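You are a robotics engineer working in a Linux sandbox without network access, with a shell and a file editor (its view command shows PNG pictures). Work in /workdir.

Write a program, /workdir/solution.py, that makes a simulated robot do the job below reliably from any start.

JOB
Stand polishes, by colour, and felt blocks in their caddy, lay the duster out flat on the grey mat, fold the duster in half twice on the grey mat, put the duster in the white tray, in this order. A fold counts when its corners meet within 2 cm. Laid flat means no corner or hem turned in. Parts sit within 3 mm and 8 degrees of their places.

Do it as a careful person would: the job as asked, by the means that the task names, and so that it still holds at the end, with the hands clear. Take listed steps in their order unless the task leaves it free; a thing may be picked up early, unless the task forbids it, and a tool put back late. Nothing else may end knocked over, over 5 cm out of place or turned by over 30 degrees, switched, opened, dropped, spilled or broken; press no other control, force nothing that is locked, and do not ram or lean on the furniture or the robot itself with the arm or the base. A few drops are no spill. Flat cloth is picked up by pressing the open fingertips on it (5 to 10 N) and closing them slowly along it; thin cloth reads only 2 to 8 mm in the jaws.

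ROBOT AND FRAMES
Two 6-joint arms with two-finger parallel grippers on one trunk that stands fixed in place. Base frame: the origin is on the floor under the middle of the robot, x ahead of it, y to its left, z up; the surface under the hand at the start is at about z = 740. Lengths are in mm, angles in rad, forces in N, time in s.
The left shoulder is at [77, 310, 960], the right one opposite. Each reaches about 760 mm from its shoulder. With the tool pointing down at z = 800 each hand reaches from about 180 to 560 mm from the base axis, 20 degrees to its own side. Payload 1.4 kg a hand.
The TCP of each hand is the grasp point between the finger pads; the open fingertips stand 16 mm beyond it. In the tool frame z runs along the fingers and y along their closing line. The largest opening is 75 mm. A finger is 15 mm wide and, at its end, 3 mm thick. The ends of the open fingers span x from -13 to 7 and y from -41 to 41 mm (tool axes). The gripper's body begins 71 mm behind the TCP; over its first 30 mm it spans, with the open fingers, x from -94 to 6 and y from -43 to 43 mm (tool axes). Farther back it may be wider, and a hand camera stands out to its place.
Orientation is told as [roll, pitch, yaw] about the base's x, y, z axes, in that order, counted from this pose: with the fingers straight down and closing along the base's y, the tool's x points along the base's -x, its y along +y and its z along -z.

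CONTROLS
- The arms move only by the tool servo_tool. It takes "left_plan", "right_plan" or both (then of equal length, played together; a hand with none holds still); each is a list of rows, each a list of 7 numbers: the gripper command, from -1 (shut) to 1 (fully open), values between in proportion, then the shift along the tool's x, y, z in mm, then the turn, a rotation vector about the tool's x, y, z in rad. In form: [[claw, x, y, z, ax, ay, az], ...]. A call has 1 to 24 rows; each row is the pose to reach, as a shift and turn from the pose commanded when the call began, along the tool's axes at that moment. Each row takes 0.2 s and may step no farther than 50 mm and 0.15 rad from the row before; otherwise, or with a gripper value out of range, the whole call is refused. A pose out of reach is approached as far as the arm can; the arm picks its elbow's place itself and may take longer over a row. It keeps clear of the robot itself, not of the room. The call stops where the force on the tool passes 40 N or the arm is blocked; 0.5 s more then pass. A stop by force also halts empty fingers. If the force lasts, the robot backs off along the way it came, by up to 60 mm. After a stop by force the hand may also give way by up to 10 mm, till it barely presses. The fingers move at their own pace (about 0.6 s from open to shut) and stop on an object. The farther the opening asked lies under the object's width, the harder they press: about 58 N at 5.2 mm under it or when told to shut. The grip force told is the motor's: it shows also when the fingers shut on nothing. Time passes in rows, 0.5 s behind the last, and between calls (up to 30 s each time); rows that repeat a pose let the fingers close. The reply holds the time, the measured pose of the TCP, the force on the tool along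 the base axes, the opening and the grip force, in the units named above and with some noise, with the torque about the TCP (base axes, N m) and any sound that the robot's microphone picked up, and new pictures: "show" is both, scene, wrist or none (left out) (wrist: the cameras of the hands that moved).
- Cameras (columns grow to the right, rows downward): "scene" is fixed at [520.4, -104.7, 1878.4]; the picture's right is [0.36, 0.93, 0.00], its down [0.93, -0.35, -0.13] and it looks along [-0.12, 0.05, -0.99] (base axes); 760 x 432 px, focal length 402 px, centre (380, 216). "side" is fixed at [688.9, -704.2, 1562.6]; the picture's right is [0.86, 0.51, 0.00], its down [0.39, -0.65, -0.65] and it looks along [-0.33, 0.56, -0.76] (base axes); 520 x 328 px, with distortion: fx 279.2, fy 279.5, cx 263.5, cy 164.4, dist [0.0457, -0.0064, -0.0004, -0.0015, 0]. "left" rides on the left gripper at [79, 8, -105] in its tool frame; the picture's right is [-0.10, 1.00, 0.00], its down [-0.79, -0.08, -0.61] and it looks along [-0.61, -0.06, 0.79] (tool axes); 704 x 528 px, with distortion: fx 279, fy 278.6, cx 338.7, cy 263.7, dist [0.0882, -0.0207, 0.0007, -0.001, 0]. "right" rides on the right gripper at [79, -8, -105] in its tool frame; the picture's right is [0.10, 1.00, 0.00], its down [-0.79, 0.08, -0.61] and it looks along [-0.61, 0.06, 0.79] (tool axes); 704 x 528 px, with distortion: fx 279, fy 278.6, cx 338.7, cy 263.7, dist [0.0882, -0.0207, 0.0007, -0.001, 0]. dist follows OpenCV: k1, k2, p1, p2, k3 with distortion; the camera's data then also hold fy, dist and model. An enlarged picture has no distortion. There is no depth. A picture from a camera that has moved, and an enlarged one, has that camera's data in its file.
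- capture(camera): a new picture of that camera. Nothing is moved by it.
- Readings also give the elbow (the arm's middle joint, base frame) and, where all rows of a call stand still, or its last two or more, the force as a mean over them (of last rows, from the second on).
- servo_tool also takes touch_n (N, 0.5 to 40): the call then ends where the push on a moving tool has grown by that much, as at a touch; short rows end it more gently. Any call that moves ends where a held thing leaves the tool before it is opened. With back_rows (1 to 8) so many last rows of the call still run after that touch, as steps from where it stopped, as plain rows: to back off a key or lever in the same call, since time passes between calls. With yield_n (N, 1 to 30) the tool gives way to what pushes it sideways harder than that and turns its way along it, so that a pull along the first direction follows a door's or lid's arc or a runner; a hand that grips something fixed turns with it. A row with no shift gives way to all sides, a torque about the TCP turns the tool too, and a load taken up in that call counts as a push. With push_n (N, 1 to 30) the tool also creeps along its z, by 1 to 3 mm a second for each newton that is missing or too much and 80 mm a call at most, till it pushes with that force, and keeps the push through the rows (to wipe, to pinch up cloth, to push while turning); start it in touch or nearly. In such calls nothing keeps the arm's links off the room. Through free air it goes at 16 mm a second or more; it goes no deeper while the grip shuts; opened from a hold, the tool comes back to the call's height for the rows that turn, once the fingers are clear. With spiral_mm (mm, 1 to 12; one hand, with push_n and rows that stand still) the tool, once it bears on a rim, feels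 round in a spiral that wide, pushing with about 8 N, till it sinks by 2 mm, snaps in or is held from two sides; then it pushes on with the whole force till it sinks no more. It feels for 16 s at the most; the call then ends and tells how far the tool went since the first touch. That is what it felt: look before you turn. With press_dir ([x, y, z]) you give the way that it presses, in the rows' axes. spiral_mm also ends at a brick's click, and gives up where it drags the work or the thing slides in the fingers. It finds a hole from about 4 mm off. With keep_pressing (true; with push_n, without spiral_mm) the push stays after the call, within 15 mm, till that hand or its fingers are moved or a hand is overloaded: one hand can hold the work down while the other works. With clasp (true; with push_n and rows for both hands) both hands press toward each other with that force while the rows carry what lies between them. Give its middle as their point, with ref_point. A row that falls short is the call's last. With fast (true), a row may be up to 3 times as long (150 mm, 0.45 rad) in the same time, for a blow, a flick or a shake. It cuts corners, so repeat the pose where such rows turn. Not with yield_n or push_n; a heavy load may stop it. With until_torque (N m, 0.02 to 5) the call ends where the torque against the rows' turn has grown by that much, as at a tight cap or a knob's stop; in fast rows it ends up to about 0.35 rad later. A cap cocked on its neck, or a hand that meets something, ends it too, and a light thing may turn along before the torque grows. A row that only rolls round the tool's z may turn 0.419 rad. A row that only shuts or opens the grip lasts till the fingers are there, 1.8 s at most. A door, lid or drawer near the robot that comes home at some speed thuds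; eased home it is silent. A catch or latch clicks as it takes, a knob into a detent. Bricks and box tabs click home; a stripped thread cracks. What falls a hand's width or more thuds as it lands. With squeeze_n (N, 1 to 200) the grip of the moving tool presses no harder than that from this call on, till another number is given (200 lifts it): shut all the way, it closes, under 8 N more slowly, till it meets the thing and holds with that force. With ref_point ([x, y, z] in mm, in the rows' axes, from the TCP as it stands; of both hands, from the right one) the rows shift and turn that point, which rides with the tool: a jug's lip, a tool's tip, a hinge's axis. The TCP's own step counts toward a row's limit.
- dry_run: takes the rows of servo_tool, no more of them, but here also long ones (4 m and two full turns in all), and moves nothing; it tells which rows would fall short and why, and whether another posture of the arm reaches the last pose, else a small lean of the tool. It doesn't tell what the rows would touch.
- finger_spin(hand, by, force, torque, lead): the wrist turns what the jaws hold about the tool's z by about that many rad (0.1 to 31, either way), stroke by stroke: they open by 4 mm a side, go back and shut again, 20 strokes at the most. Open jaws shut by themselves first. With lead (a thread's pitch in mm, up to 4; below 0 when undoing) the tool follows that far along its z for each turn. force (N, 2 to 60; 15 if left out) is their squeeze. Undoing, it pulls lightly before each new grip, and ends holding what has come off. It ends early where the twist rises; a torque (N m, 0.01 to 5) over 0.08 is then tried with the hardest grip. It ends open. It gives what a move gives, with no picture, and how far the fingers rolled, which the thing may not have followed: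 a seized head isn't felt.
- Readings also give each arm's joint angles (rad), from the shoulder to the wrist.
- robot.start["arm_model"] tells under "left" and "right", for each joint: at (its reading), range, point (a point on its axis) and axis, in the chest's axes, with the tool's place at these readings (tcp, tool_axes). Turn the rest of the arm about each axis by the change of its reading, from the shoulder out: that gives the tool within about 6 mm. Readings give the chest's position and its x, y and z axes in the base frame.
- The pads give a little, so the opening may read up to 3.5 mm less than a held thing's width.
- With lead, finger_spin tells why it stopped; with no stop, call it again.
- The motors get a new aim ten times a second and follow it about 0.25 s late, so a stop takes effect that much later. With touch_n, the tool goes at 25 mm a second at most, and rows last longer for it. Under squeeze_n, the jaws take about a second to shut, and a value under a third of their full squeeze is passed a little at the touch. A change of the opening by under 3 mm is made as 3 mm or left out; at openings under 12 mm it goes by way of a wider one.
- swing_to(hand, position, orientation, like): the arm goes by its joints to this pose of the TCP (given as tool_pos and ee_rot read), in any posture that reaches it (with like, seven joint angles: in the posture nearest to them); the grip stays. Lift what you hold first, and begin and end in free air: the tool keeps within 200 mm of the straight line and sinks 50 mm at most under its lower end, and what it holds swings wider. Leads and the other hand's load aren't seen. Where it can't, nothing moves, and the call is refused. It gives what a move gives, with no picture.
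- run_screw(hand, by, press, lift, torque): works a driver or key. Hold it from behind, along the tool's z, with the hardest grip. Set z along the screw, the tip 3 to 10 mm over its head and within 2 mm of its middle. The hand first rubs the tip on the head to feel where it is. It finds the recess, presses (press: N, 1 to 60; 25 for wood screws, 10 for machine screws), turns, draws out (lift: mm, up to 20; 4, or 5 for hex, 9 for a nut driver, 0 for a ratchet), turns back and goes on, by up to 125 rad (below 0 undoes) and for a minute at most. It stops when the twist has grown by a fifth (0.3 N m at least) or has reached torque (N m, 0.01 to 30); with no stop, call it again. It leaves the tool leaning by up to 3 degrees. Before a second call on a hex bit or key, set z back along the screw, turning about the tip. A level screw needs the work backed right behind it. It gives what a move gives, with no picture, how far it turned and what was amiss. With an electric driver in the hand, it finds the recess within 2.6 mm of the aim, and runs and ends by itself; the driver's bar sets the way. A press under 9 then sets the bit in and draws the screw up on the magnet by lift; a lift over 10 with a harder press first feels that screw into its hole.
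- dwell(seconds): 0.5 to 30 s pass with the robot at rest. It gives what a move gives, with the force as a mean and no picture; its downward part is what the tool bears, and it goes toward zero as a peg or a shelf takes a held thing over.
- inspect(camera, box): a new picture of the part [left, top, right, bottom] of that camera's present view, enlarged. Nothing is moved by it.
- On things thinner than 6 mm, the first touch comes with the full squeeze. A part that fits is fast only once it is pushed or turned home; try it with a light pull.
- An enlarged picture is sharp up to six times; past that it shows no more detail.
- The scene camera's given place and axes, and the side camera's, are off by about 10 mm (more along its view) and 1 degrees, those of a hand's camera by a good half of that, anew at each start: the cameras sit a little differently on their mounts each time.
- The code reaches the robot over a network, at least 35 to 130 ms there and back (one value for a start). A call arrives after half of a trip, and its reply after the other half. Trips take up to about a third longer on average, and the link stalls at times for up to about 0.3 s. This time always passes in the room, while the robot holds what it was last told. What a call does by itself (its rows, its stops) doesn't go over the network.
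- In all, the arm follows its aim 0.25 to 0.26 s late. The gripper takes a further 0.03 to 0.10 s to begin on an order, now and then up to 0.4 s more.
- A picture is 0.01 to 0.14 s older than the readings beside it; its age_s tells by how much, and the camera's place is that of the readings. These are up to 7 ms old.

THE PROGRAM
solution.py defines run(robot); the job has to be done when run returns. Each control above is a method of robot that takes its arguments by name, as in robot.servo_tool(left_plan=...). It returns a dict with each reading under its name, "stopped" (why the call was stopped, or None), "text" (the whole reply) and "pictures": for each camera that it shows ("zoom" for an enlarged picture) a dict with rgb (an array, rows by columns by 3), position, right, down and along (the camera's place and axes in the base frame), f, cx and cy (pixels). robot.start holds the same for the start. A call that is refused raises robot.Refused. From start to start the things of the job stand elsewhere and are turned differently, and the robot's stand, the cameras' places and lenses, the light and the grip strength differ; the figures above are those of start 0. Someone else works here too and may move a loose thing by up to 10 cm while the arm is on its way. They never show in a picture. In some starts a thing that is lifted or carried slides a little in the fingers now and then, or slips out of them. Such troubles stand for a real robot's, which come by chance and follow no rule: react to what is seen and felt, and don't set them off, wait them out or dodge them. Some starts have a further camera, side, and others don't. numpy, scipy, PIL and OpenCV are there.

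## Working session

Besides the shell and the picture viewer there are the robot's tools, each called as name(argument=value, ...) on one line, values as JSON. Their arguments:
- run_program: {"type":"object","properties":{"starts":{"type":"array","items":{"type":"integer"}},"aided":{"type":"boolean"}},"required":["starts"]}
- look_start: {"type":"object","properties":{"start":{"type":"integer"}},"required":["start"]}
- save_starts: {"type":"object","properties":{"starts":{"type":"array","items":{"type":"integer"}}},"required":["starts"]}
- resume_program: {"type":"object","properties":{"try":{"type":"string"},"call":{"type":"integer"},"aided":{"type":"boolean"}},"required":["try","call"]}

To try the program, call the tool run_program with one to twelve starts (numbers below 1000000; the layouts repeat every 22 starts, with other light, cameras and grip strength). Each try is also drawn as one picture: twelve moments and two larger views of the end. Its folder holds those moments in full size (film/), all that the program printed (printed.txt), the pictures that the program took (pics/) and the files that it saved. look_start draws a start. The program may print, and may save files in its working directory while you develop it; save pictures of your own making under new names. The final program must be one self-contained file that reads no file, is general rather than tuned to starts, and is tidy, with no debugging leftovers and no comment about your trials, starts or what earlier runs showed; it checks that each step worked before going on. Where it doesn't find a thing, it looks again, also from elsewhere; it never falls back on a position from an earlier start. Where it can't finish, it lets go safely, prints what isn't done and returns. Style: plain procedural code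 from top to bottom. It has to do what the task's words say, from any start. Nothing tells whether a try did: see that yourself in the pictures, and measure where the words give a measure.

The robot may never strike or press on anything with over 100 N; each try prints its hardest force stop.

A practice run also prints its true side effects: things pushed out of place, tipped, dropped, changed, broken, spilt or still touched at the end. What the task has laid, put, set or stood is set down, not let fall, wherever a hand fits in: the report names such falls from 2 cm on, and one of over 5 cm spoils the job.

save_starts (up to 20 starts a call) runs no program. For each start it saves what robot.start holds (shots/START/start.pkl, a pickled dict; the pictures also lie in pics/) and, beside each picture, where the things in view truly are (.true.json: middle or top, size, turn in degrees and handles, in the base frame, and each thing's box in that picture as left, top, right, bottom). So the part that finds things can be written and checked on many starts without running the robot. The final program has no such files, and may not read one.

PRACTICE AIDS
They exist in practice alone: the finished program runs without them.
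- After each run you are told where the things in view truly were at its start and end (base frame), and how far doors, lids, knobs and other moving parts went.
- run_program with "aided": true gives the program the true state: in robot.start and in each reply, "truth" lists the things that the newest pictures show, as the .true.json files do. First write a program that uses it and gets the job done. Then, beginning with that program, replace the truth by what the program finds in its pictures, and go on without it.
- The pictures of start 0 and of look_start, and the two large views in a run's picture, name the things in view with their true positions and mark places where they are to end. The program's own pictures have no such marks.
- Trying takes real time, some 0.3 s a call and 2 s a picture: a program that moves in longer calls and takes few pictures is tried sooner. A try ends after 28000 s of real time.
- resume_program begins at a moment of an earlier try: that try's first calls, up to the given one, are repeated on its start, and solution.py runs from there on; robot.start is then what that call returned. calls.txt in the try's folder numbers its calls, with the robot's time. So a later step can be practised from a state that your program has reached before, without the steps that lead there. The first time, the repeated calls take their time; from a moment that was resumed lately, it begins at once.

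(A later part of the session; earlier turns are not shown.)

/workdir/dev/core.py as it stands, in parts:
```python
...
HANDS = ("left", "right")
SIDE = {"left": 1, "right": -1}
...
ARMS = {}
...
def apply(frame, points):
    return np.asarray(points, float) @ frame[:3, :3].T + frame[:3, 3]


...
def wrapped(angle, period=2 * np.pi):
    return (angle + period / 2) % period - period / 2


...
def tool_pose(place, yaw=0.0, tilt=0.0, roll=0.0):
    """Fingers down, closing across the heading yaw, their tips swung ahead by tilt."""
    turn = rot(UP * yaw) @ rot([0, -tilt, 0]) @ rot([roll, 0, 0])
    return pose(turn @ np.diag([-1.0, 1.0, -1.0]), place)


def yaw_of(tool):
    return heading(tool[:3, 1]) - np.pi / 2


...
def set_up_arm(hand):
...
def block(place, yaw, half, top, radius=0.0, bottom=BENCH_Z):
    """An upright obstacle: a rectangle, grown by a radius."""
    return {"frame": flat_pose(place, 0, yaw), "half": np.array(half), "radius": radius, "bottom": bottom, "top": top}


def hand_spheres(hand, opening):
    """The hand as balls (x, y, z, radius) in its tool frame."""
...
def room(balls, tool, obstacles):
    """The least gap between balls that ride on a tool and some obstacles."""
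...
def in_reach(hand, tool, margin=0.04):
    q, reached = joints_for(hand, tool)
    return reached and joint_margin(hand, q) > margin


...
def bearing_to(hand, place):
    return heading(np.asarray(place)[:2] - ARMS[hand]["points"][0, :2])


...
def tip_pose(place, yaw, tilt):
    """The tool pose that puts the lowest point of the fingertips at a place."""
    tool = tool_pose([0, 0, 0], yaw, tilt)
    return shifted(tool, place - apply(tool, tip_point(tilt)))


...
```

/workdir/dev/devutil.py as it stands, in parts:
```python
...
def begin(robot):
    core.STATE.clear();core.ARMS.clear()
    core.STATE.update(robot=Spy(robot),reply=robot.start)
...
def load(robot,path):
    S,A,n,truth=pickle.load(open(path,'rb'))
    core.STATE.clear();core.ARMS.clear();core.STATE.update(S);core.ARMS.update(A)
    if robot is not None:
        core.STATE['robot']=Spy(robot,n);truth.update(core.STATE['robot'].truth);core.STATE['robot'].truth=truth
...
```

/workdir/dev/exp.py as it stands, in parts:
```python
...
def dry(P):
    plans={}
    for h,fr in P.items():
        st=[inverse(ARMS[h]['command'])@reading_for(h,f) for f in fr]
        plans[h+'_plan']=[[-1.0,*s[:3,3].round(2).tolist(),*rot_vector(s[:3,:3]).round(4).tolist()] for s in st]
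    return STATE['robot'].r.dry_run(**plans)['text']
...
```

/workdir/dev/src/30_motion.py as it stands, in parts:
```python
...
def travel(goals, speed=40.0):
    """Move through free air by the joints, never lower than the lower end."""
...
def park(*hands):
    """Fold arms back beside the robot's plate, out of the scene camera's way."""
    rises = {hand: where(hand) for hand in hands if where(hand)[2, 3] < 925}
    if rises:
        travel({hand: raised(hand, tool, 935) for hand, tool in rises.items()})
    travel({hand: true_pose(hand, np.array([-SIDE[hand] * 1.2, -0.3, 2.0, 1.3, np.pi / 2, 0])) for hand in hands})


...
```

```bash
cd /workdir/dev; cat src/75_duster_handling.py src/80_folding.py; cat devutil.py
```

```text
# ---------------------------------------------------------------- handling cloth

TILTS = np.arange(0.4, 0.73, 0.04)
PINCH_FORCE = 7.0
STROKE_FORCE = 5.0


def leaned(tool, about, toward, angle):
    """The tool swung about a place, so that its fingers point more toward a level direction."""
    pivot = pose(place=about)
    return nudged(pivot, np.r_[0, 0, 0, np.cross(-UP, at(toward, 0)) * angle]) @ inverse(pivot) @ tool


def press_down(tools, force):
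    """Set fingertips down on cloth from just above, and press."""
    move({hand: [shifted(tool, UP * 12)] for hand, tool in tools.items()}, 20)
    settle({hand: reading_for(hand, shifted(tool, UP * 12)) for hand, tool in tools.items()}, 1.5, 2)
    follow({hand: [reading_for(hand, tool), pressing(hand, tool, force)] for hand, tool in tools.items()}, 8)


def hover(tools, opening):
    """Bring hands over their places, the fingers set."""
    set_jaws({hand: opening for hand in tools})
    travel({hand: raised(hand, tool, 900) for hand, tool in tools.items()})
    travel({hand: raised(hand, tool, 830) for hand, tool in tools.items()})


def pinch(tools, opening, force=PINCH_FORCE, lift=15):
    """Pinch a ridge up between the fingers and lift it a little."""
    hover(tools, opening)
    press_down(tools, force)
    set_jaws({hand: 0 for hand in tools}, int(opening / 4.5))
    move({hand: [shifted(tool, UP * lift)] for hand, tool in tools.items()}, 10)


def let_go(*hands):
    """Open the fingers where they are and draw them up out of the cloth."""
    tools = {hand: where(hand) for hand in hands}
    set_jaws({hand: 30 for hand in hands}, 4)
    move({hand: [shifted(tool, UP * 35), raised(hand, tool, tool[2, 3] + 90)] for hand, tool in tools.items()}, 15)


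def stroke_path(hand, start, end):
    """Tool poses that draw the shut fingertips from one place to another."""
    ahead = bearing_to(hand, (start + end) / 2)
    for swing in (0, 0.3, -0.3, 0.6, -0.6, 0.9, 1.2):
        for tilt in TILTS:
            path = [tip_pose(at(start + (end - start) * share, CLOTH_Z), ahead - SIDE[hand] * swing, tilt)
                    for share in (0, 0.5, 1)]
            if workable(hand, path, 0):
                return path
    return None


def stroke(paths):
    """Slide cloth along under the pressed fingertips."""
    hover({hand: path[0] for hand, path in paths.items()}, 0)
    press_down({hand: path[0] for hand, path in paths.items()}, STROKE_FORCE)
    follow({hand: [pressing(hand, tool, STROKE_FORCE) for tool in path[1:]] for hand, path in paths.items()}, 10)
    move({hand: [path[-1], shifted(path[-1], UP * 30)] for hand, path in paths.items()}, 8)


# ---------------------------------------------------------------- laying the duster out

DUSTER_SIZE = 300.0
SQUARE = np.array([[-1, -1], [1, -1], [1, 1], [-1, 1]]) * DUSTER_SIZE / 2


def on_mat(points, margin):
    return np.abs(apply(inverse(STATE["mat"]), np.c_[points, np.zeros(len(points))])[:, :2]).max() < MAT_HALF - margin


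def side_dent(side):
    """How far a side of the outline strays from the straight line between its corners."""
    along = unit(side[-1] - side[0])
    return np.abs((side - side[0]) @ [-along[1], along[0]]).max()


def lies_flat(cloth):
    corners = cloth["corners"]
    lengths = np.linalg.norm(corners - np.roll(corners, 1, axis=0), axis=1)
    diagonals = np.linalg.norm(corners[:2] - corners[2:], axis=1)
    return (lengths.min() > DUSTER_SIZE - 9 and diagonals.min() > DUSTER_SIZE * 2 ** 0.5 - 13
            and cloth["area"] > 0.955 * DUSTER_SIZE ** 2 and max(map(side_dent, cloth["sides"])) < 14)


def turn_of(corners):
    """The turn of the square that best fits four corners."""
    offsets = (corners - corners.mean(0)) @ [1, 1j]
    return np.angle(offsets @ (SQUARE @ [1, -1j]))


def drag_onto_mat(cloth):
    """Pinch the middle of the edge that faces the mat and draw the duster across."""
    middle = STATE["mat"][:2, 3]
    way = 1 if middle[1] > cloth["middle"][1] else -1
    side = cloth["sides"][1 + way]
    edge, inward = edge_at(side, np.linalg.norm(side[-1] - side[0]) / 2)
    start = edge + 22 * inward
    end = np.array([np.clip(start[0], middle[0] - 60, middle[0]), middle[1] + way * (DUSTER_SIZE / 2 - 22)])
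    for share, swing, hand, tilt in itertools.product((1, 0.75, 0.5, 0.3), (0, 0.25, 0.5), HANDS, TILTS):
        yaws = [-SIDE[hand] * (np.pi / 2 - swing) + wrapped(turn, np.pi) for turn in (heading(inward) + np.pi / 2, 0)]
        path = [tip_pose(at(start + (end - start) * share * part, CLOTH_Z), yaws[0] + (yaws[1] - yaws[0]) * part, tilt)
                for part in np.linspace(0, 1, 5)]
        if workable(hand, path, 30):
            break
    else:
        raise Unfinished("the duster lies out of reach")
    pinch({hand: path[0]}, 32)
    if width(hand) > 1.2:
        move({hand: [shifted(tool, UP * rise) for tool, rise in zip(path, (17, 17, 17, 15, 6))]}, 20)
    let_go(hand)
    park(hand)


def pull_corners(cloth):
    """Stroke a left and a right corner out to where they belong when the duster lies flat on the mat."""
    corners, middle = cloth["corners"], STATE["mat"][:2, 3] - [10, 0]
    turn = np.clip(turn_of(corners), -0.05, 0.05)
    goals = middle + np.clip(corners.mean(0) - middle, -8, 8) + 1.01 * SQUARE @ rot(UP * turn)[:2, :2].T
    outward = ((goals - corners) * SQUARE).sum(1)
    paths = {}
    for hand, choices in (("right", (0, 1)), ("left", (3, 2))):
        for k in sorted(choices, key=lambda k: -outward[k]):
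            inset = 24 * unit(unit(corners[k - 1] - corners[k]) + unit(corners[k - 3] - corners[k]))
            path = stroke_path(hand, corners[k] + inset, goals[k] - 24 * unit(SQUARE[k]))
            if path and hand not in paths:
                paths[hand] = path
    if paths:
        stroke(paths)
        park(*paths)


# ---------------------------------------------------------------- folding

# How a hanging cloth is laid down: distance still to go, and height of the fingertips.
DESCENT = [(230, 905), (215, 885), (175, 870), (115, 840), (60, 795), (25, 765), (0, 752)]


def leaning_path(hand, spots, yaw, tilt, toward, lean):
    """Poses through some spots, each leaned as near to the wish as reach and room allow; or None."""
    path = []
    for spot in spots:
        leans = sorted(np.arange(-0.6, 0.76, 0.1), key=lambda angle: abs(angle - lean))
        tools = (leaned(tip_pose(spot, yaw, tilt), spot, toward, angle) for angle in leans)
        path.append(next((tool for tool in tools if workable(hand, [tool], 30)), None))
        if path[-1] is None:
            return None
    return path


def fold_path(hand, start, end, yaw, tilt, trailing):
    """Poses that lift a pinched ridge till the cloth hangs, then lay it down trailing; or None."""
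    for stretch in (1.0, 0.9, 0.8):
        down = [at(end + trailing * stretch * left, z) for left, z in DESCENT]
        rise = leaning_path(hand, [at(start, 800), at(start, 860), (at(start, 905) + down[0]) / 2],
                            yaw, tilt, trailing, 0.1)
        descent = leaning_path(hand, down, yaw, tilt, trailing, 0.4)
        if rise and descent:
            return rise + descent
    return None


def fold_once(cloth):
    """Pinch both ends of the middle line, let the halves hang together and lay them down."""
    corners, middle = cloth["corners"], STATE["mat"][:2, 3]
    ends = {"right": corners[:2].mean(0), "left": corners[2:].mean(0)}
    across = unit(ends["left"] - ends["right"])
    trailing = np.array([across[1], -across[0]])
    grips, paths = {}, {}
    for hand, side in (("right", cloth["sides"][0]), ("left", cloth["sides"][2])):
        inward = -SIDE[hand] * across
        start = side[np.abs((side - ends[hand]) @ trailing).argmin()] + 21 * inward
        end = start + middle - [125, 0] - cloth["middle"]
        for tilt in TILTS[1:]:
            grips[hand] = tip_pose(at(start, CLOTH_Z), heading(inward), tilt)
            if workable(hand, [grips[hand]], 36):
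                break
        paths[hand] = fold_path(hand, start, end, heading(inward), tilt, trailing)
    pinch(grips, 36)
    move(paths, 15)
    let_go(*HANDS)
    park(*HANDS)


def fold_again(cloth, inset=75, opening=60, least_tilt=1):
    corners, middle = cloth["corners"], STATE["mat"][:2, 3]
    hem, crease = corners[1:3].mean(0), corners[[0, 3]].mean(0)
    ahead = unit(corners[2] + corners[3] - corners[0] - corners[1])[::-1] * [1, -1]
    trailing = np.array([-ahead[1], ahead[0]])
    start = cloth["middle"] + ahead * ((hem - cloth["middle"]) @ ahead - inset)
    end = start - trailing * 150
    for tilt, hand in itertools.product(TILTS[least_tilt:], sorted(HANDS, key=lambda hand: -SIDE[hand] * (middle[1] - 45))):
        grip = tip_pose(at(start, CLOTH_Z + 1), heading(ahead), tilt)
        path = workable(hand, [grip], opening) and fold_path(hand, start, end, heading(ahead), tilt, trailing)
        if path:
            break
    pinch({hand: grip}, opening)
    return hand, path


import pickle,numpy as np,core,cv2,time
np.set_printoptions(linewidth=200,suppress=True,precision=1)
class Spy:
    """Counts calls, keeps the newest truth, and logs."""
    def __init__(s,robot,n=0): s.r=robot;s.n=n;s.start=robot.start;s.Refused=robot.Refused;s.truth={};s.keep(robot.start);s.f=open('dev.txt','a');s.t=robot.start.get('time_s',0)
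    def keep(s,r):
        seen=set()
        for t in r.get('truth') or []:
            k=t['name']+('2' if t['name'] in seen else '');seen.add(t['name']);s.truth[k]=t
    def __getattr__(s,name):
        def f(**kw):
            r=getattr(s.r,name)(**kw);s.n+=1;s.keep(r);s.t=r.get('time_s',s.t)
            if r.get('stopped') or 'out of reach' in r['text'] or 'sound' in r['text']:
                log('call',s.n,name,'stopped:',r.get('stopped'),[l for l in r['text'].split('\n') if 'reach' in l or 'sound' in l])
            return r
        return f
def log(*a):
    s=core.STATE.get('robot')
    with open('dev.txt','a') as f: print('[%s %.0f]'%(getattr(s,'n','-'),getattr(s,'t',0)),*a,file=f)
def begin(robot):
    core.STATE.clear();core.ARMS.clear()
    core.STATE.update(robot=Spy(robot),reply=robot.start)
def save(name):
    S={k:v for k,v in core.STATE.items() if k!='robot'}
    pickle.dump((S,core.ARMS,core.STATE['robot'].n,core.STATE['robot'].truth),open(name+'.pkl','wb'));log('saved',name)
def load(robot,path):
    S,A,n,truth=pickle.load(open(path,'rb'))
    core.STATE.clear();core.ARMS.clear();core.STATE.update(S);core.ARMS.update(A)
    if robot is not None:
        core.STATE['robot']=Spy(robot,n);truth.update(core.STATE['robot'].truth);core.STATE['robot'].truth=truth
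def to_w(p):
    """true base frame -> the program's mat frame"""
    m=core.STATE['robot'].truth['grey mat']
    return core.apply(core.STATE['mat'],np.array(p,float)-m['top'])
def tool_text(h):
    r=core.STATE['reply'];T=core.where(h)
    return '%s tip %s w %.1f F %s lag %s'%(h,core.apply(T,[0,0,16]),core.width(h),np.array(r[h+'_force']),core.gap(core.ARMS[h]['command'],core.read_pose(h))[:3])
SN=[0]
def snap(name,low=None,high=None,hand=None):
    m=core.STATE['mat'][:2,3]
    low=m+[-270,-560] if low is None else np.array(low);high=m+[260,240] if high is None else np.array(high)
    v=core.scene_view(low,high)
    im=core.from_above(v,v['rgb'],core.plan_grid(low,high,742,1.3))[0]
    SN[0]+=1;cv2.imwrite('s%02d_%s.png'%(SN[0],name),im[...,::-1])
    d=core.STATE['robot'].truth.get('duster')
    if d: log(name,'corners',(to_w(d['own_corners'])-[m[0],m[1],742]).round().astype(int).tolist(),d['top_z'],d['lies_open'])
def wsnap(name,hand):
    v=core.hand_view(hand);SN[0]+=1;cv2.imwrite('s%02d_%s.png'%(SN[0],name),v['rgb'][:408,44:660,::-1])
def corners(): return to_w(core.STATE['robot'].truth['duster']['own_corners'])
```

```bash
cd /workdir/dev; cat exp.py; cat ../solution.py; cat showr.sh push.py build.py
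```

```text
import core
from core import *
from devutil import *
KP=[]
def keepkp(h):
    r=STATE['reply'];q=read_joints(h);qc=ideal_joints(h,ARMS[h]['command'],q)[0];T,P,A=chain(h,q)
    tau=np.cross(A,T[:3,3]-P)@np.array(r[h+'_force'])/1000+A@np.array(r[h+'_wrist_torque'])
    log('kp',h,(q-qc)*1000,tau*10)
def pinch0(G,opening=32,force=7,rows=8,z=743,name='',above=True):
    """G: hand -> (xy,yaw,tilt)"""
    T={h:tip_pose(at(g[0],z),g[1],g[2]) for h,g in G.items()}
    set_jaws({h:opening for h in G})
    travel({h:raised(h,T[h],T[h][2,3]+90) for h in G})
    move({h:[shifted(T[h],UP*12)] for h in G},20)
    settle({h:reading_for(h,shifted(T[h],UP*12)) for h in G},1.5,2)
    follow({h:[reading_for(h,T[h]),pressing(h,T[h],force)] for h in G},8)
    for h in G: log(tool_text(h),'want',G[h][0]);keepkp(h)
    set_jaws({h:0 for h in G},rows)
    for h in G: log(tool_text(h))
    move({h:[shifted(T[h],UP*15)] for h in G},10)
    for h in G:
        log(tool_text(h))
        if name: wsnap(name,h)
def release(G,opening=36,force=3,z=744,rows=6,name=''):
    T={h:tip_pose(at(g[0],z),g[1],g[2]) for h,g in G.items()}
    if force: follow({h:[reading_for(h,T[h]),pressing(h,T[h],force)] for h in G},8)
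    else: move({h:[T[h]] for h in G},8)
    for h in G:
        log('rel',tool_text(h),'want',G[h][0])
        if name: wsnap(name,h)
    set_jaws({h:opening for h in G},rows)
    move({h:[shifted(T[h],UP*30),raised(h,T[h],T[h][2,3]+100)] for h in G},15)
def arc(G0,G1,height,z0=758,z1=752,n=12,speed=15):
    P={}
    for h in G0:
        a,b=G0[h],G1[h];P[h]=[]
        for s in np.linspace(0,1,n+1)[1:]:
            u=(1-np.cos(np.pi*s))/2*.5+s*.5
            xy=a[0]+(b[0]-a[0])*u
            P[h].append(tip_pose(at(xy,z0+(z1-z0)*u+height*np.sin(np.pi*s)**.8),a[1]+(b[1]-a[1])*u,a[2]+(b[2]-a[2])*u))
    move(P,speed)
def cal(robot):
    begin(robot)
    for h in HANDS: set_up_arm(h)
    park(*HANDS)
    calibrate_scene_camera()
    for h in HANDS: calibrate_arm(h)
    save('cal')
def msnap(name):
    m=STATE['mat'][:2,3];snap(name,m+[-240,-240],m+[220,240])
def zsnap(name,hand,w=70):
    v=STATE['scene'];a=ARMS[hand]
    c=STATE.get('wc') or hand_view(hand);STATE['wc']=c
    u=project(c,[0,0,10],a['mount'])
    r=STATE['robot'].inspect(camera=hand,box=[int(u[0]-w*1.33),int(u[1]-w*1.2),int(u[0]+w*1.33),int(u[1]+w*.8)])
    SN[0]+=1;im=r['pictures']['zoom']['rgb'][...,::-1]
    cv2.imwrite('s%02d_%s.png'%(SN[0],name),cv2.resize(np.clip((im/255.)**.75*255,0,255).astype('uint8'),(400,300),interpolation=cv2.INTER_AREA))
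def epinch(G,depth=22,opening=32,force=7,rows=8,z=743,name='',follow_in=1.0,lift=15,roll=0,verbose=True):
    """G: hand -> (edge point, inward unit, yaw, tilt): inner finger stands depth inside the edge"""
    T={};T1={}
    for h,(p,n,yaw,tilt) in G.items():
        y=direction(yaw+np.pi/2);y=y*np.sign(y@n)
        inner=p+n*depth
        T[h]=tip_pose(at(inner-y*opening/2,z),yaw,tilt);c=pose(place=at(inner-y*opening/2,z));T[h]=nudged(c,np.r_[0,0,0,np.cross(at(y,0),-UP)*roll])@inverse(c)@T[h];T1[h]=shifted(T[h],at(y*(opening/2-1)*follow_in,0))
    set_jaws({h:opening for h in G})
    travel({h:raised(h,T[h],T[h][2,3]+70) for h in G})
    move({h:[shifted(T[h],UP*12)] for h in G},20)
    settle({h:reading_for(h,shifted(T[h],UP*12)) for h in G},1.5,2)
    follow({h:[reading_for(h,T[h]),pressing(h,T[h],force)] for h in G},8)
    for h in G:
        if verbose: log(tool_text(h),'want',apply(T[h],[0,0,16]))
    s=np.r_[np.linspace(0,1,rows+1)[1:],1]
    A={h:(pressing(h,T[h],force),pressing(h,T1[h],force)) for h in G}
    play({h:[blend(*A[h],k) for k in s] for h in G},{h:opening*(1-s) for h in G})
    for h in G:
        if verbose: log(tool_text(h))
        if name: zsnap(name+'b',h)
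    move({h:[shifted(T1[h],UP*lift)] for h in G},10)
    for h in G:
        if verbose: log(tool_text(h))
    return T1
def reach_tilt(h,xy,z,yaw,least=.3,most=.72):
    for tilt in np.arange(least,most,.04):
        q,ok=joints_for(h,tip_pose(at(xy,z),yaw,tilt))
        if ok and joint_margin(h,q)>.08: break
    return tilt
def az(h,xy): return heading(np.array(xy)-ARMS[h]['points'][0,:2])
def stroke0(S,force=5,opening=0,name=''):
    """S: hand->(from xy,to xy)"""
    P={}
    for h,(a,b) in S.items():
        yaw=az(h,(a+b)/2);tilt=max(reach_tilt(h,p,743,yaw) for p in (a,b))
        P[h]=[tip_pose(at(a+(b-a)*u,743),yaw,tilt) for u in (0,.5,1)]
    set_jaws({h:opening for h in S})
    travel({h:raised(h,P[h][0],830) for h in S});move({h:[shifted(P[h][0],UP*12)] for h in S},20)
    follow({h:[reading_for(h,P[h][0]),pressing(h,P[h][0],force)] for h in S},8)
    for h in S: log(tool_text(h),'want',S[h][0])
    follow({h:[pressing(h,x,force) for x in P[h][1:]] for h in S},10)
    for h in S:
        log(tool_text(h),'want',S[h][1])
        if name: wsnap(name,h)
    move({h:[P[h][-1],shifted(P[h][-1],UP*30)] for h in S},8)
def leaned0(place,yaw,tilt,toward,lean):
    """tip pose, its tips swung toward a level direction"""
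    c=pose(place=place)
    return nudged(c,np.r_[0,0,0,np.cross(-UP,at(toward,0))*lean])@inverse(c)@tip_pose(place,yaw,tilt)
def errs():
    c=corners();D=lambda i,j:round(float(np.linalg.norm(c[i]-c[j])),1)
    return 'near-far L %s R %s | left-right near %s far %s | diag %s %s'%(D(0,3),D(1,2),D(0,1),D(2,3),D(0,2),D(1,3))
def fold1(inset=40,opening=36,tilt=.45,name=''):
    m=STATE['mat'][:2,3]
    d=see_duster();c=d['corners']
    a=(c[0]+c[1])/2;b=(c[2]+c[3])/2;u=unit(b-a);n=np.array([u[1],-u[0]])
    G={'left':(b-u*inset,heading(-u),tilt),'right':(a+u*inset,heading(u),tilt)}
    pinch0(G,opening=opening,z=743,name=name and 'p')
    def go(L,speed): move({h:[leaned0(at(G[h][0]+n*x,z),G[h][1],tilt,n,lean) for x,z,lean in L] for h in HANDS},speed)
    go([(0,800,.1),(10,915,.35)],20)
    for h in HANDS:
        log(tool_text(h))
        if name: wsnap('up',h)
    go([(-5,890,.35),(-50,830,.4),(-115,770,.4),(-135,752,.4)],15)
    for h in HANDS:
        log(tool_text(h))
        if name: wsnap('dn',h)
    set_jaws({h:30 for h in HANDS},4)
    go([(-135,790,.4),(-135,850,.2)],15)
    park(*HANDS);msnap('fold1');log(errs())
def fold2(h,inset=50,opening=40,tilt=.45,force=7,name='',way=1):
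    d=see_duster();c=d['corners']
    a=(c[1]+c[2])/2;b=(c[0]+c[3])/2;n=unit(a-b);u=np.array([-n[1],n[0]])*way
    p=a-n*inset;yaw=heading(n)
    pinch0({h:(p,yaw,tilt)},opening=opening,z=744,name=name and 'p',force=force)
    def go(L,speed): move({h:[leaned0(at(p+u*x,z),yaw,tilt,-u,lean) for x,z,lean in L]},speed)
    go([(0,800,0),(-30,930,.1)],20)
    log(tool_text(h))
    if name: wsnap('up',h)
    go([(-15,895,.2),(30,835,.3),(95,772,.4),(115,756,.4)],15)
    log(tool_text(h))
    if name: wsnap('dn',h)
    set_jaws({h:30},4)
    go([(115,795,.4),(115,850,.2)],15)
    park(h);msnap('fold2');log(errs())
def watch(name,o):
    v=hand_view(o);m=STATE['mat'][:2,3]
    core.STATE['robot'].capture(camera='scene')
    c=STATE.get('focus');u=project(v,c)
    x0=int(np.clip(u[0]-200,0,304));y0=int(np.clip(u[1]-150,0,228))
    SN[0]+=1;cv2.imwrite('s%02d_%s.png'%(SN[0],name),v['rgb'][y0:y0+300,x0:x0+400,::-1])
    log(name,(corners()-[m[0],m[1],742]).round().astype(int).tolist(),errs())
def fold2b(h,inset=75,opening=40,tilt=.45,force=7,way=-1,path=None,o=None):
    d=see_duster();c=d['corners']
    a=(c[1]+c[2])/2;b=(c[0]+c[3])/2;n=unit(a-b);u=np.array([-n[1],n[0]])*way
    p=a-n*inset;yaw=heading(n)
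    pinch0({h:(p,yaw,tilt)},opening=opening,z=744,force=force)
    def go(L,speed): move({h:[leaned0(at(p+u*x+n*dx,z),yaw,tilt,-u,lean) for x,dx,z,lean in L]},speed)
    for i,(L,sp) in enumerate(path):
        go(L,sp)
        if o: watch('w%d'%i,o)
    set_jaws({h:30},4)
    x,dx,z,lean=L[-1]
    go([(x,dx,z+40,lean),(x,dx,850,.2)],15)
    if o: watch('end',o)
    park(*HANDS);msnap('fold2');log(errs())
def cloth_text(d):
    c=d['corners'];m=STATE['mat'][:2,3]
    return 'c %s L %s D %s A %.3f dent %s'%((c-m).round().astype(int).tolist(),np.linalg.norm(c-np.roll(c,1,0),axis=1).round(),np.linalg.norm(c[:2]-c[2:],axis=1).round(),d['area']/9e4,np.round([side_dent(s) for s in d['sides']]))
def lay_out():
    m=STATE['mat'][:2,3]
    for it in range(9):
        d=see_duster();log(cloth_text(d))
        if it: msnap('lay')
        if lies_flat(d) and on_mat(d['outline'],8) and abs(turn_of(d['corners']))<.1: return True
        if abs(d['middle'][1]-m[1])>75: drag_onto_mat(d)
        else: pull_corners(d)
def dpinch(h,p,yaw,tilt,opening,force,name='d'):
    T=tip_pose(at(p,744),yaw,tilt)
    hover({h:T},opening);press_down({h:T},force)
    set_jaws({h:0},int(opening/4.5));w=[width(h)]
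    move({h:[shifted(T,UP*12)]},8);w.append(width(h))
    move({h:[shifted(T,UP*30)]},8);w.append(width(h));wsnap(name,h)
    log('dpinch',h,opening,force,tilt,w)
    return T
def ctext():
    m=STATE['mat'][:2,3];STATE['robot'].capture(camera='scene')
    return str((corners()-[m[0],m[1],742]).round().astype(int).tolist())
def fold1b(path,inset=40,opening=36,tilt=.45,name='',spread=0):
    m=STATE['mat'][:2,3]
    d=see_duster();c=d['corners']
    a=(c[0]+c[1])/2;b=(c[2]+c[3])/2;u=unit(b-a);n=np.array([u[1],-u[0]])
    G={'left':(b-u*inset,heading(-u),tilt),'right':(a+u*inset,heading(u),tilt)}
    pinch({h:tip_pose(at(g[0],743),g[1],g[2]) for h,g in G.items()},opening)
    log('widths',[width(h) for h in HANDS])
    def go(L,speed): move({h:[leaned(tip_pose(at(G[h][0]+n*x+u*SIDE[h]*spread,z),G[h][1],tilt),at(G[h][0]+n*x,z),n,lean) for x,z,lean in L] for h in HANDS},speed)
    for L,sp in path:
        go(L,sp)
        if name: log(L[-1],ctext());wsnap('f','left')
    let_go(*HANDS)
    park(*HANDS);msnap('fold1');log(errs())
def ssnap(name,c=None,r=190,z=800):
    R=STATE['robot'];p=R.start['pictures'].get('side') if 'side' in R.start.get('pictures',{}) else None
    p=STATE.setdefault('sidep',p or R.capture(camera='side')['pictures']['side'])
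    v=dict(p,pose=camera_pose(p));c=STATE['mat'][:2,3]+[-40,0] if c is None else c
    u=project(v,at(c,z));w=r*v['f']/np.linalg.norm(at(c,z)-v['pose'][:3,3])
    im=R.inspect(camera='side',box=[int(max(0,u[0]-w*1.25)),int(max(0,u[1]-w)),int(u[0]+w*1.25),int(u[1]+w)])['pictures']['zoom']['rgb']
    SN[0]+=1;cv2.imwrite('s%02d_%s.png'%(SN[0],name),cv2.resize(im[...,::-1],(440,352),interpolation=cv2.INTER_AREA))
def apart(T,opening=0):
    a,b=[hand_spheres(h,opening) for h in HANDS]
    return (np.linalg.norm(apply(T['left'],a[:,:3])[:,None]-apply(T['right'],b[:,:3])[None],axis=2)-a[:,3,None]-b[None,:,3]).min()
def best_tilt(h,spot,yaw,wish,opening=0,lo=-.3,hi=1.2):
    for t in sorted(np.arange(lo,hi,.05),key=lambda t:abs(t-wish)):
        T=tip_pose(spot,yaw,t)
        if workable(h,[T],opening): return T
    log('no tilt',h,spot,yaw);raise Unfinished('reach')
def foldB2(off=15,op_far=44,op_near=30,in_far=26,in_near=16,look=True,pull=4):
    m=STATE['mat'][:2,3];d=see_duster();c=d['corners'];log(cloth_text(d))
    u=unit(c[2]+c[3]-c[0]-c[1]);n=np.array([u[1],-u[0]])
    far,near=('left','right') if m[1]>70 else ('right','left')
    mid=d['middle']+u*off
    S={}
    for h,side,ins in ((far,d['sides'][1],-in_far),(near,d['sides'][3],in_near)):
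        S[h]=side[np.abs((side-mid)@u).argmin()]+n*ins
    Y={h:heading(-SIDE[h]*u) for h in HANDS};O={far:op_far,near:op_near}
    T={h:best_tilt(h,at(S[h],744),Y[h],.65,O[h],.3,.75) for h in HANDS};log('apart',apart(T,40))
    set_jaws(O);travel({h:raised(h,T[h],900) for h in HANDS});travel({h:raised(h,T[h],830) for h in HANDS})
    press_down(T,7);set_jaws({h:0 for h in HANDS},10);move({h:[shifted(T[h],UP*15)] for h in HANDS},10)
    log('widths far near',width(far),width(near))
    if look: ssnap('pinch');wsnap('pf',far);wsnap('pn',near)
    end=-(140+np.clip((m[1]-70)*.3,-20,30))
    def go(L,sp): move({h:[best_tilt(h,at(S[h]+u*y+n*pull*(1 if h==far else -1),z),Y[h],.65+w*(.1 if h=='right' else -.1)) for y,z,w in L] for h in HANDS},sp)
    go([(0,800,0),(0,860,0),(end+200,905,0)],15);log('hang',ctext())
    if look: ssnap('hang')
    go([(end+200/230*a,z,min(1,i/3)) for i,(a,z) in enumerate(DESCENT[1:4])],15)
    if look: ssnap('half');log('half',ctext())
    go([(end+200/230*a,z,1) for a,z in DESCENT[4:]],15);log('down',ctext(),width(far),width(near))
    if look: ssnap('down')
    let_go(*HANDS);park(*HANDS);msnap('fold2');log('F2',errs())
    if look: ssnap('end')
def dry(P):
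    plans={}
    for h,fr in P.items():
        st=[inverse(ARMS[h]['command'])@reading_for(h,f) for f in fr]
        plans[h+'_plan']=[[-1.0,*s[:3,3].round(2).tolist(),*rot_vector(s[:3,:3]).round(4).tolist()] for s in st]
    return STATE['robot'].r.dry_run(**plans)['text']
def slide_path(h,spots):
    for swing in (0,.3,-.3,.6,-.6,.9):
        path=[]
        for p in spots:
            tools=(tip_pose(at(p,CLOTH_Z+1),bearing_to(h,p)+SIDE[h]*-swing,t) for t in TILTS)
            path.append(next((T for T in tools if workable(h,[T],0)),None))
            if path[-1] is None: break
        else: return path
    raise Unfinished('slide '+h)
def turn2(along=120,across=50,way=-1,force=5,shift=-25,look=True):
    m=STATE['mat'][:2,3];d=see_duster();c=d['corners'];log(cloth_text(d))
    u=unit(c[2]+c[3]-c[0]-c[1]);n=np.array([u[1],-u[0]]);total=way*np.pi/2-(heading(u)-np.pi/2)
    P={}
    for h in HANDS:
        r=SIDE[h]*(u*along+way*n*across)
        P[h]=slide_path(h,[d['middle']+(m+[shift,0]-d['middle'])*s+rot(UP*total*s)[:2,:2]@r for s in np.linspace(0,1,9)])
    hover({h:P[h][0] for h in HANDS},0);press_down({h:P[h][0] for h in HANDS},force)
    follow({h:[pressing(h,T,force) for T in P[h][1:5]] for h in HANDS},10)
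    if look: ssnap('t45')
    follow({h:[pressing(h,T,force) for T in P[h][5:]] for h in HANDS},10)
    if look: ssnap('t90')
    move({h:[P[h][-1],shifted(P[h][-1],UP*30)] for h in HANDS},8);park(*HANDS);msnap('turned');log('T',errs());log(cloth_text(see_duster()))
def foldB1(op={'left':44,'right':60},ins={'left':18,'right':21},tilt=.65,look=True,endx=-110,force=7):
    m=STATE['mat'][:2,3];d=see_duster();c=d['corners']
    ends={'right':c[:2].mean(0),'left':c[2:].mean(0)};across=unit(c[2]+c[3]-c[0]-c[1]);tr=unit(c[1]+c[2]-c[0]-c[3]);across=np.array([-tr[1],tr[0]])
    G={};P={}
    for h,side in (('right',d['sides'][0]),('left',d['sides'][2])):
        inw=-SIDE[h]*across
        st=side[np.abs((side-ends[h])@tr).argmin()]+ins[h]*inw
        G[h]=best_tilt(h,at(st,744),heading(inw),tilt,op[h],.5,.76)
        P[h]=fold_path(h,st,st+m+[endx,0]-d['middle'],heading(inw),tilt,tr)
    log('apart',apart(G,60))
    set_jaws(op);travel({h:raised(h,shifted(G[h],at(SIDE[h]*across*40,0)),900) for h in HANDS});travel({h:raised(h,shifted(G[h],at(SIDE[h]*across*10,0)),830) for h in HANDS})
    press_down(G,force);set_jaws({h:0 for h in HANDS},13);move({h:[shifted(G[h],UP*15)] for h in HANDS},10)
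    log('widths L R',width('left'),width('right'))
    if look: wsnap('pl','left');wsnap('pr','right')
    move({h:P[h][:4] for h in HANDS},15);log('hang',ctext())
    if look: ssnap('hang')
    move({h:P[h][4:] for h in HANDS},15);log('down',ctext(),width('left'),width('right'))
    if look: ssnap('down')
    let_go(*HANDS);move({h:[shifted(where(h),at(SIDE[h]*across*60,20))] for h in HANDS});park(*HANDS);msnap('fold2');log('F2',errs())
    if look: ssnap('end')
import os,glob
def pop():
    for f in sorted(glob.glob('/workdir/dev/q/*.todo')):
        try: os.rename(f,f[:-4]+'taken');p=eval(open(f[:-4]+'taken').read());log('PARAM',p);return p
        except OSError: pass
def foldB(kind='along',op=44,ins=18,off=0,force=7,tilt=.62,opl=40,insl=18,roll=.08,look=True,endx=-110,rate=4.5,offl=0,pre=None,tries=1):
    m=STATE['mat'][:2,3];d=see_duster();c=d['corners'];c0=corners()
    ends={'right':c[:2].mean(0),'left':c[:2].mean(0)};tr=unit(c[1]-c[0]);across=np.array([-tr[1],tr[0]])
    G={};G1={};P={};O={'left':opl,'right':op}
    for h,side in (('right',d['sides'][0]),('left',d['sides'][2])):
        inw=-SIDE[h]*across;o=off if h=='right' else offl
        e=side[np.abs((side-ends[h])@tr-o).argmin()]
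        if h=='right' and kind=='doze':
            st=e+inw*ins;yaw=heading(tr);t=.45
            mid=at(st-inw*op/2,743.5);G[h]=leaned(best_tilt(h,mid,yaw,t,op,.3,.76),mid,inw,roll);G1[h]=shifted(G[h],at(inw*(op/2-2),0))
        else:
            st=e+inw*(ins if h=='right' else insl);yaw=heading(inw);t=tilt
            G[h]=G1[h]=best_tilt(h,at(st,744),yaw,t,O[h],.5,.76)
        P[h]=fold_path(h,st,st+m+[endx,0]-d['middle'],yaw,t,tr)
    log('apart',apart(G,50))
    set_jaws({h:pre[0] for h in HANDS} if pre else O);travel({h:raised(h,shifted(G[h],at(SIDE[h]*across*40,0)),900) for h in HANDS});travel({h:raised(h,shifted(G[h],at(SIDE[h]*across*10,0)),830) for h in HANDS})
    press_down(G,force)
    if pre:
        set_jaws({h:pre[1] for h in HANDS},4)
        STATE['robot'].capture(camera='scene');log('gather0',((corners()-c0)[:,:2]).round().astype(int).tolist())
        move({h:[shifted(G[h],UP*pre[2])] for h in HANDS},6);set_jaws(O,3);zsnap('ruck','right')
        follow({h:[reading_for(h,G[h]),pressing(h,G[h],force)] for h in HANDS},6)
    for k in range(tries):
        set_jaws({h:0 for h in HANDS},int(op/rate))
        if 2.3<width('right')<5.6 or k==tries-1: break
        log('W retry',width('right'));set_jaws(O,int(op/rate));move({h:[shifted(G[h],UP*12)] for h in HANDS},6);press_down(G,force)
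    STATE['robot'].capture(camera='scene');log('gather',((corners()-c0)[:,:2]).round().astype(int).tolist(),'W',width('left'),width('right'))
    move({h:[shifted(G1[h],UP*15)] for h in HANDS},10)
    log('W',width('left'),width('right'))
    if look: zsnap('pr','right');STATE['wc']=None;zsnap('pl','left');STATE['wc']=None
    move({h:P[h][:4] for h in HANDS},15);log('hang',ctext())
    move({h:P[h][4:] for h in HANDS},15);log('down',ctext(),width('left'),width('right'))
    let_go(*HANDS);move({h:[shifted(where(h),at(SIDE[h]*across*60,20))] for h in HANDS});park(*HANDS);msnap('fold2');log('F2',errs());save('fold2')
def tb():
    STATE['robot'].capture(camera='scene');c=corners()[:,:2];return c
def ptrial(seq,op,force,opl=50,ins=18,insl=20,rate=4.5,final=False,tilt=.62,endx=-110):
    m=STATE['mat'][:2,3];d=see_duster();c=d['corners'];c0=corners()[:,:2]
    tr=unit(c[1]-c[0]);across=np.array([-tr[1],tr[0]]);mids={'right':c[:2].mean(0),'left':.6*c[:2].mean(0)+.4*c[2:].mean(0)}
    G={};P={};O={'left':opl,'right':op}
    for h,side in (('right',d['sides'][0]),('left',d['sides'][2])):
        inw=-SIDE[h]*across;st=side[np.abs((side-mids[h])@tr).argmin()]+inw*(ins if h=='right' else insl)
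        G[h]=best_tilt(h,at(st,744),heading(inw),tilt,O[h],.5,.76)
        if final: P[h]=fold_path(h,st,st+m+[endx,0]-d['middle'],heading(inw),tilt,tr)
    set_jaws(O);travel({h:raised(h,shifted(G[h],at(SIDE[h]*across*40,0)),900) for h in HANDS});travel({h:raised(h,shifted(G[h],at(SIDE[h]*across*10,0)),830) for h in HANDS})
    press_down(G,force)
    for hs in {'S':[HANDS],'R':[['right'],['left']],'L':[['left'],['right']]}[seq]: set_jaws({h:0 for h in hs},int(op/rate))
    g=tb()-c0;far=np.argsort(-c0[:,0]);B=[i for i in far if i in (0,1)];T=[i for i in far if i in (2,3)]
    dd=((g[B[0]]-g[T[0]])@tr-(g[B[1]]-g[T[1]])@tr)/2
    txt='PT %s op %d F %d: WL %.1f WR %.1f d %.1f T %.0f'%(seq,op,force,width('left'),width('right'),dd,(g[T[1]]-g[T[0]])@tr/2)
    if final and 2.3<width('right')<6:
        move({h:[shifted(G[h],UP*15)] for h in HANDS},10);move(P,15);let_go(*HANDS)
    else:
        final=False;set_jaws({h:70 for h in HANDS},8);move({h:[shifted(G[h],UP*40)] for h in HANDS},10)
    move({h:[shifted(where(h),at(SIDE[h]*across*60,20))] for h in HANDS});park(*HANDS)
    e=tb();log(txt,'B-T',np.round([e[B[0]]-e[T[0]],e[B[1]]-e[T[1]]]).astype(int).tolist())
    if final: msnap('fold2');log('F2',errs());save('fold2')
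    return final
import sys,os; sys.path.insert(0,'/workdir/dev')
from exp import *
def run(robot):
    s=int(os.getcwd().split('start')[-1]);k=[1,2,3,5,7,9,11,14,15,16,17,21].index(s)
    cal(robot)
    if not lay_out(): return
    save('laid')
    fold_once(see_duster());msnap('fold1');log('F1',errs());save('fold1')
    turn2(look=False);save('turned')
    e=tb();log('PT0 B-T',np.round([e[0]-e[3],e[1]-e[2]]).astype(int).tolist())
    seq='SRL'[k%3];op=(36,44)[k//3%2];F=(6,10)[k//6]
    for i in range(4):
        if ptrial(seq,op,F,final=i>=2): break
# usage: showr.sh n 'grep-pattern' 'picture-regex' cols scale [cut]: the newest n runs
cd /workdir; rm -f out/a.png; date; ds=$(ls runs | sort -V | tail -$1); shift
for d in $ds; do echo == $d; grep -E "$1" runs/$d/dev.txt | cut -d']' -f2- | cut -c1-${5:-130}; tail -3 runs/$d/printed.txt | cut -c1-200; done; cd dev; python3 - "$2" $3 $4 $ds <<'P'
import sys,glob,re
from mont import *
fs=[f for r in sys.argv[4:] for f in sorted(glob.glob('/workdir/runs/'+r+'/s[0-9]*.png')) if re.search(sys.argv[1],f.split('/')[-1])]
if fs: mont([cv2.imread(f) for f in fs],int(sys.argv[2]),'/workdir/out/a.png',float(sys.argv[3]),[f.split('/')[-2].replace('_start',':')+' '+f.split('/')[-1][4:-4] for f in fs])
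P
import sys,glob,os
for f in glob.glob('/workdir/dev/q/*'): os.remove(f)
for i,a in enumerate(sys.argv[1:]): open('/workdir/dev/q/%02d.todo'%i,'w').write('dict(%s)'%a)
import glob
src=''.join(open(f).read() for f in sorted(glob.glob('/workdir/dev/src/*.py')))
open('/workdir/dev/core.py','w').write(src.rstrip()+'\n')
```

```bash
cd /workdir; grep saved runs/039_start{1,3,7,9,15,2,5,16,17,11}/dev.txt | cut -c1-60 | tr '\n' ';'; cat > solution.py <<'E'
import sys,os; sys.path.insert(0,'/workdir/dev')
from exp import *
def run(robot):
    begin(robot)
    for h in HANDS: set_up_arm(h)
    park(*HANDS)
    rng=np.random.default_rng(0);out=[]
    for h in HANDS:
        travel({h:tool_pose([380,SIDE[h]*200,880],0,.2)})
        while len(out)<(350 if h=='left' else 700):
            p=np.array([rng.uniform(230,370),SIDE[h]*rng.uniform(-150,380),rng.choice([744,744,800,860,905])])
            yaw=bearing_to(h,p)+rng.uniform(-1.7,1.7);t=rng.uniform(-.1,.8)
            T=tip_pose(p,yaw,t)
            if not in_reach(h,T): continue
            txt=dry({h:[T]})
            out.append((h,T,txt))
        park(h)
    pickle.dump((out,ARMS),open('dry.pkl','wb'))
E
```

```text
runs/039_start1/dev.txt:[61 98] saved cal;runs/039_start1/dev.txt:[94 166] saved laid;runs/039_start1/dev.txt:[111 205] saved fold1;runs/039_start1/dev.txt:[127 233] saved turned;runs/039_start3/dev.txt:[60 96] saved cal;runs/039_start3/dev.txt:[94 163] saved laid;runs/039_start3/dev.txt:[113 206] saved fold1;runs/039_start3/dev.txt:[129 234] saved turned;runs/039_start7/dev.txt:[60 96] saved cal;runs/039_start7/dev.txt:[107 183] saved laid;runs/039_start7/dev.txt:[127 229] saved fold1;runs/039_start7/dev.txt:[143 255] saved turned;runs/039_start7/dev.txt:[201 399] saved fold2;runs/039_start9/dev.txt:[59 94] saved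 cal;runs/039_start9/dev.txt:[93 164] saved laid;runs/039_start9/dev.txt:[112 216] saved fold1;runs/039_start9/dev.txt:[128 243] saved turned;runs/039_start9/dev.txt:[204 461] saved fold2;runs/039_start15/dev.txt:[60 92] saved cal;runs/039_start15/dev.txt:[94 152] saved laid;runs/039_start15/dev.txt:[113 192] saved fold1;runs/039_start15/dev.txt:[129 219] saved turned;runs/039_start15/dev.txt:[194 392] saved fold2;runs/039_start2/dev.txt:[60 95] saved cal;runs/039_start2/dev.txt:[92 158] saved laid;runs/039_start2/dev.txt:[112 202] saved fold1;runs/039_start2/dev.txt:[130 228] saved turned;runs/039_start2/dev.txt:[189 366] saved fold2;runs/039_start5/dev.txt:[60 97] saved cal;runs/039_start5/dev.txt:[95 160] saved laid;runs/039_start5/dev.txt:[115 204] saved fold1;runs/039_start5/dev.txt:[132 229] saved turned;runs/039_start16/dev.txt:[59 98] saved cal;runs/039_start16/dev.txt:[107 187] saved laid;runs/039_start16/dev.txt:[125 232] saved fold1;runs/039_start16/dev.txt:[141 259] saved turned;runs/039_start16/dev.txt:[199 386] saved fold2;runs/039_start17/dev.txt:[60 95] saved cal;runs/039_start17/dev.txt:[105 180] saved laid;runs/039_start17/dev.txt:[123 234] saved fold1;runs/039_start17/dev.txt:[140 261] saved turned;runs/039_start17/dev.txt:[202 413] saved fold2;runs/039_start11/dev.txt:[59 98] saved cal;runs/039_start11/dev.txt:[93 169] saved laid;runs/039_start11/dev.txt:[112 212] saved fold1;runs/039_start11/dev.txt:[128 240] saved turned;
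```

run_program(starts=[1], aided=true)

```text
start 1: the program ran to its end; ended at 90 s after 707 calls; force stops 0; side effects: none; picture: runs/040_start1/film.png
truly, at the start (base frame, mm): polish caddy middle [568.0, 323.0, 757.0], turned -109.0 degrees; coarse polish middle [425.0, 316.0, 786.0], turned 13.0 degrees; medium polish middle [385.0, 208.0, 786.0], turned 0.0 degrees; fine polish middle [366.0, 272.0, 786.0], turned -140.0 degrees; felt block middle [437.0, 439.0, 772.0], turned -112.0 degrees; felt block middle [294.0, 265.0, 772.0], turned 75.0 degrees; duster middle [391.0, -354.0, 740.0], its own corners [[244.0, -189.0, 735.0], [239.0, -490.0, 716.0], [530.0, -512.0, 741.0], [546.0, -211.0, 745.0]], 100% lying open; grey mat top [475.0, -30.0, 742.0], turned -90.0 degrees; white tray top [661.0, -379.0, 744.0], turned -86.0 degrees; tray middle [661.0, -379.0, 752.0], turned -86.0 degrees
truly, at the end (base frame, mm): polish caddy middle [568.0, 323.0, 757.0], turned -109.0 degrees; coarse polish middle [425.0, 316.0, 786.0], turned 13.0 degrees; medium polish middle [385.0, 208.0, 786.0], turned 0.0 degrees; fine polish middle [366.0, 272.0, 786.0], turned -140.0 degrees; felt block middle [437.0, 439.0, 772.0], turned -112.0 degrees; felt block middle [294.0, 265.0, 772.0], turned 75.0 degrees; duster middle [391.0, -354.0, 740.0], its own corners [[244.0, -189.0, 735.0], [239.0, -490.0, 716.0], [530.0, -512.0, 741.0], [546.0, -211.0, 745.0]], 100% lying open; grey mat top [475.0, -30.0, 742.0], turned -90.0 degrees; white tray top [661.0, -379.0, 744.0], turned -86.0 degrees
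```

```bash
cd /workdir/dev; cat > an.py <<'E'
from exp import *
import collections
out,A=pickle.load(open('../runs/040_start1/dry.pkl','rb'));ARMS.update(A)
print(collections.Counter(re.sub(r'[-\d.]+','#',t)[:230] for h,T,t in out).most_common(6))
bad=np.array(['itself' in t or 'body' in t for h,T,t in out]);print(bad.sum())
for x0,bot in ((170,845),(175,740),(170,800),(160,740)):
    r=np.array([room(hand_spheres(h,0),T,[block((0,0),0,(x0,420),895,bottom=bot)]) for h,T,t in out])
    print(x0,bot,'bad',np.sort(r[bad])[::-1][:12],'good<10',(r[~bad]<10).sum(),np.sort(r[~bad])[:8])
E
python3 an.py
```

```text
[('every row is in reach', 618), ("left hand would fall short: row # (row #: the arm would meet the robot's body; short by # mm and # rad; no clear posture reaches the last pose from here; it does with the tool turned by [#, #, #] rad about the base axes)", 34), ("right hand would fall short: row # (row #: the arm would meet the robot's body; short by # mm and # rad; no clear posture reaches the last pose from here; it does with the tool turned by [#, #, #] rad about the base axes)", 28), ('left hand would fall short: row # (row #: the arm would meet the other arm; short by # mm and # rad; no clear posture reaches the last pose from here; it does with the tool turned by [#, #, #] rad about the base axes)', 13), ("left hand would fall short: row # (row #: the arm would meet the robot's body; short by # mm and # rad; no clear posture reaches the last pose from here)", 6), ("right hand would fall short: row # (row #: the arm would meet the robot's body; short by # mm and # rad; no clear posture reaches the last pose from here)", 1)]
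69
170 845 bad [68.2 49.8 45.8 22.4 13.1 11.9  4.5  4.4  4.2  4.1  3.1  2.2] good<10 58 [-37.  -36.8 -36.7 -27.8 -26.9 -26.7 -25.7 -25. ]
175 740 bad [ 68.2  49.8  45.8   6.9  -0.5  -1.9 -12.7 -16.  -18.3 -18.9 -20.  -20.9] good<10 76 [-42.  -41.7 -36.8 -31.9 -31.7 -30.  -29.9 -27.8]
170 800 bad [ 68.2  49.8  45.8  11.9   4.5   3.1 -11.8 -12.7 -13.1 -13.3 -13.9 -15. ] good<10 60 [-37.  -36.8 -36.7 -27.8 -26.9 -26.7 -25.7 -25. ]
160 740 bad [68.2 49.8 45.8 21.9 14.5 13.1 -3.3 -3.9 -5.  -5.9 -6.6 -7. ] good<10 43 [-29.1 -27.8 -27.  -26.7 -21.9 -21.7 -19.  -16.9]
```

```bash
cd /workdir/dev; cat >> an.py <<'E'
r=np.array([room(hand_spheres(h,0),T,[block((0,0),0,(175,420),895,bottom=740)]) for h,T,t in out])
for (h,T,t),x,b in zip(out,r,bad):
    if (b and x>-5) or 'other arm' in t: print(h,apply(T,[0,0,16]),round(wrapped(yaw_of(T)-bearing_to(h,T[:3,3])),2),round(np.arccos(-T[2,2]),2),round(x),t[50:110])
E
python3 an.py | tail -20
```

```text
160 740 bad [68.2 49.8 45.8 21.9 14.5 13.1 -3.3 -3.9 -5.  -5.9 -6.6 -7. ] good<10 43 [-29.1 -27.8 -27.  -26.7 -21.9 -21.7 -19.  -16.9]
left [285.3 -97.1 864.7] 0.44 0.73 -12 would meet the other arm; short by 27.0 mm and 0.07 rad; no 
left [233.5 232.4 747.6] -1.62 0.55 7 would meet the robot's body; short by 3.0 mm and 0.035 rad; 
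left [241.2 226.2 909.2] 0.24 0.64 46 would meet the robot's body; short by 33.0 mm and 0.087 rad;
left [239.7 -64.3 862.7] 0.98 0.4 34 would meet the other arm; short by 31.0 mm and 0.035 rad; no
left [ 256.1 -144.4  863.1] 0.89 0.45 27 would meet the other arm; short by 74.0 mm and 0.087 rad; no
left [ 272.9 -149.   863.4] 0.75 0.51 20 would meet the other arm; short by 61.0 mm and 0.087 rad; no
left [232.2 -59.8 801.7] -0.27 0.24 8 would meet the other arm; short by 23.0 mm and 0.105 rad; no
left [268.3 -75.2 863.4] 0.85 0.5 20 would meet the other arm; short by 28.0 mm and 0.035 rad; no
left [239.4 201.5 909. ] 0.26 0.62 50 would meet the robot's body; short by 24.0 mm and 0.07 rad; 
left [261.8 264.8 908.2] 0.22 0.48 68 would meet the robot's body; short by 5.0 mm and 0.017 rad; 
left [230.2 -54.4 801.4] -1.38 0.2 -20 would meet the other arm; short by 31.0 mm and 0.262 rad; no
left [ 272.3 -132.5  861.9] 0.28 0.28 51 would meet the other arm; short by 14.0 mm and 0.035 rad; no
left [ 243.2 -120.9  800. ] -0.95 0.03 -17 would meet the other arm; short by 86.0 mm and 0.506 rad; no
left [253.9 -77.7 744.6] -0.9 0.1 -2 would meet the other arm; short by 55.0 mm and 0.332 rad; no
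left [ 249.  -154.2  746. ] -0.31 0.29 26 would meet the other arm; short by 57.0 mm and 0.227 rad; no
left [ 236.1 -112.4  744.6] 0.6 0.1 -42 would meet the other arm; short by 27.0 mm and 0.035 rad; no
left [257.3 -28.7 907.5] 0.86 0.36 75 would meet the other arm; short by 12.0 mm and 0.017 rad; no
left [246.7 -96.9 745.9] -1.11 0.27 -1 would meet the robot's body; short by 16.0 mm and 0.105 rad;
left [260.  -33.5 744.6] -1.28 0.09 -2 would meet the robot's body; short by 11.0 mm and 0.087 rad;
```

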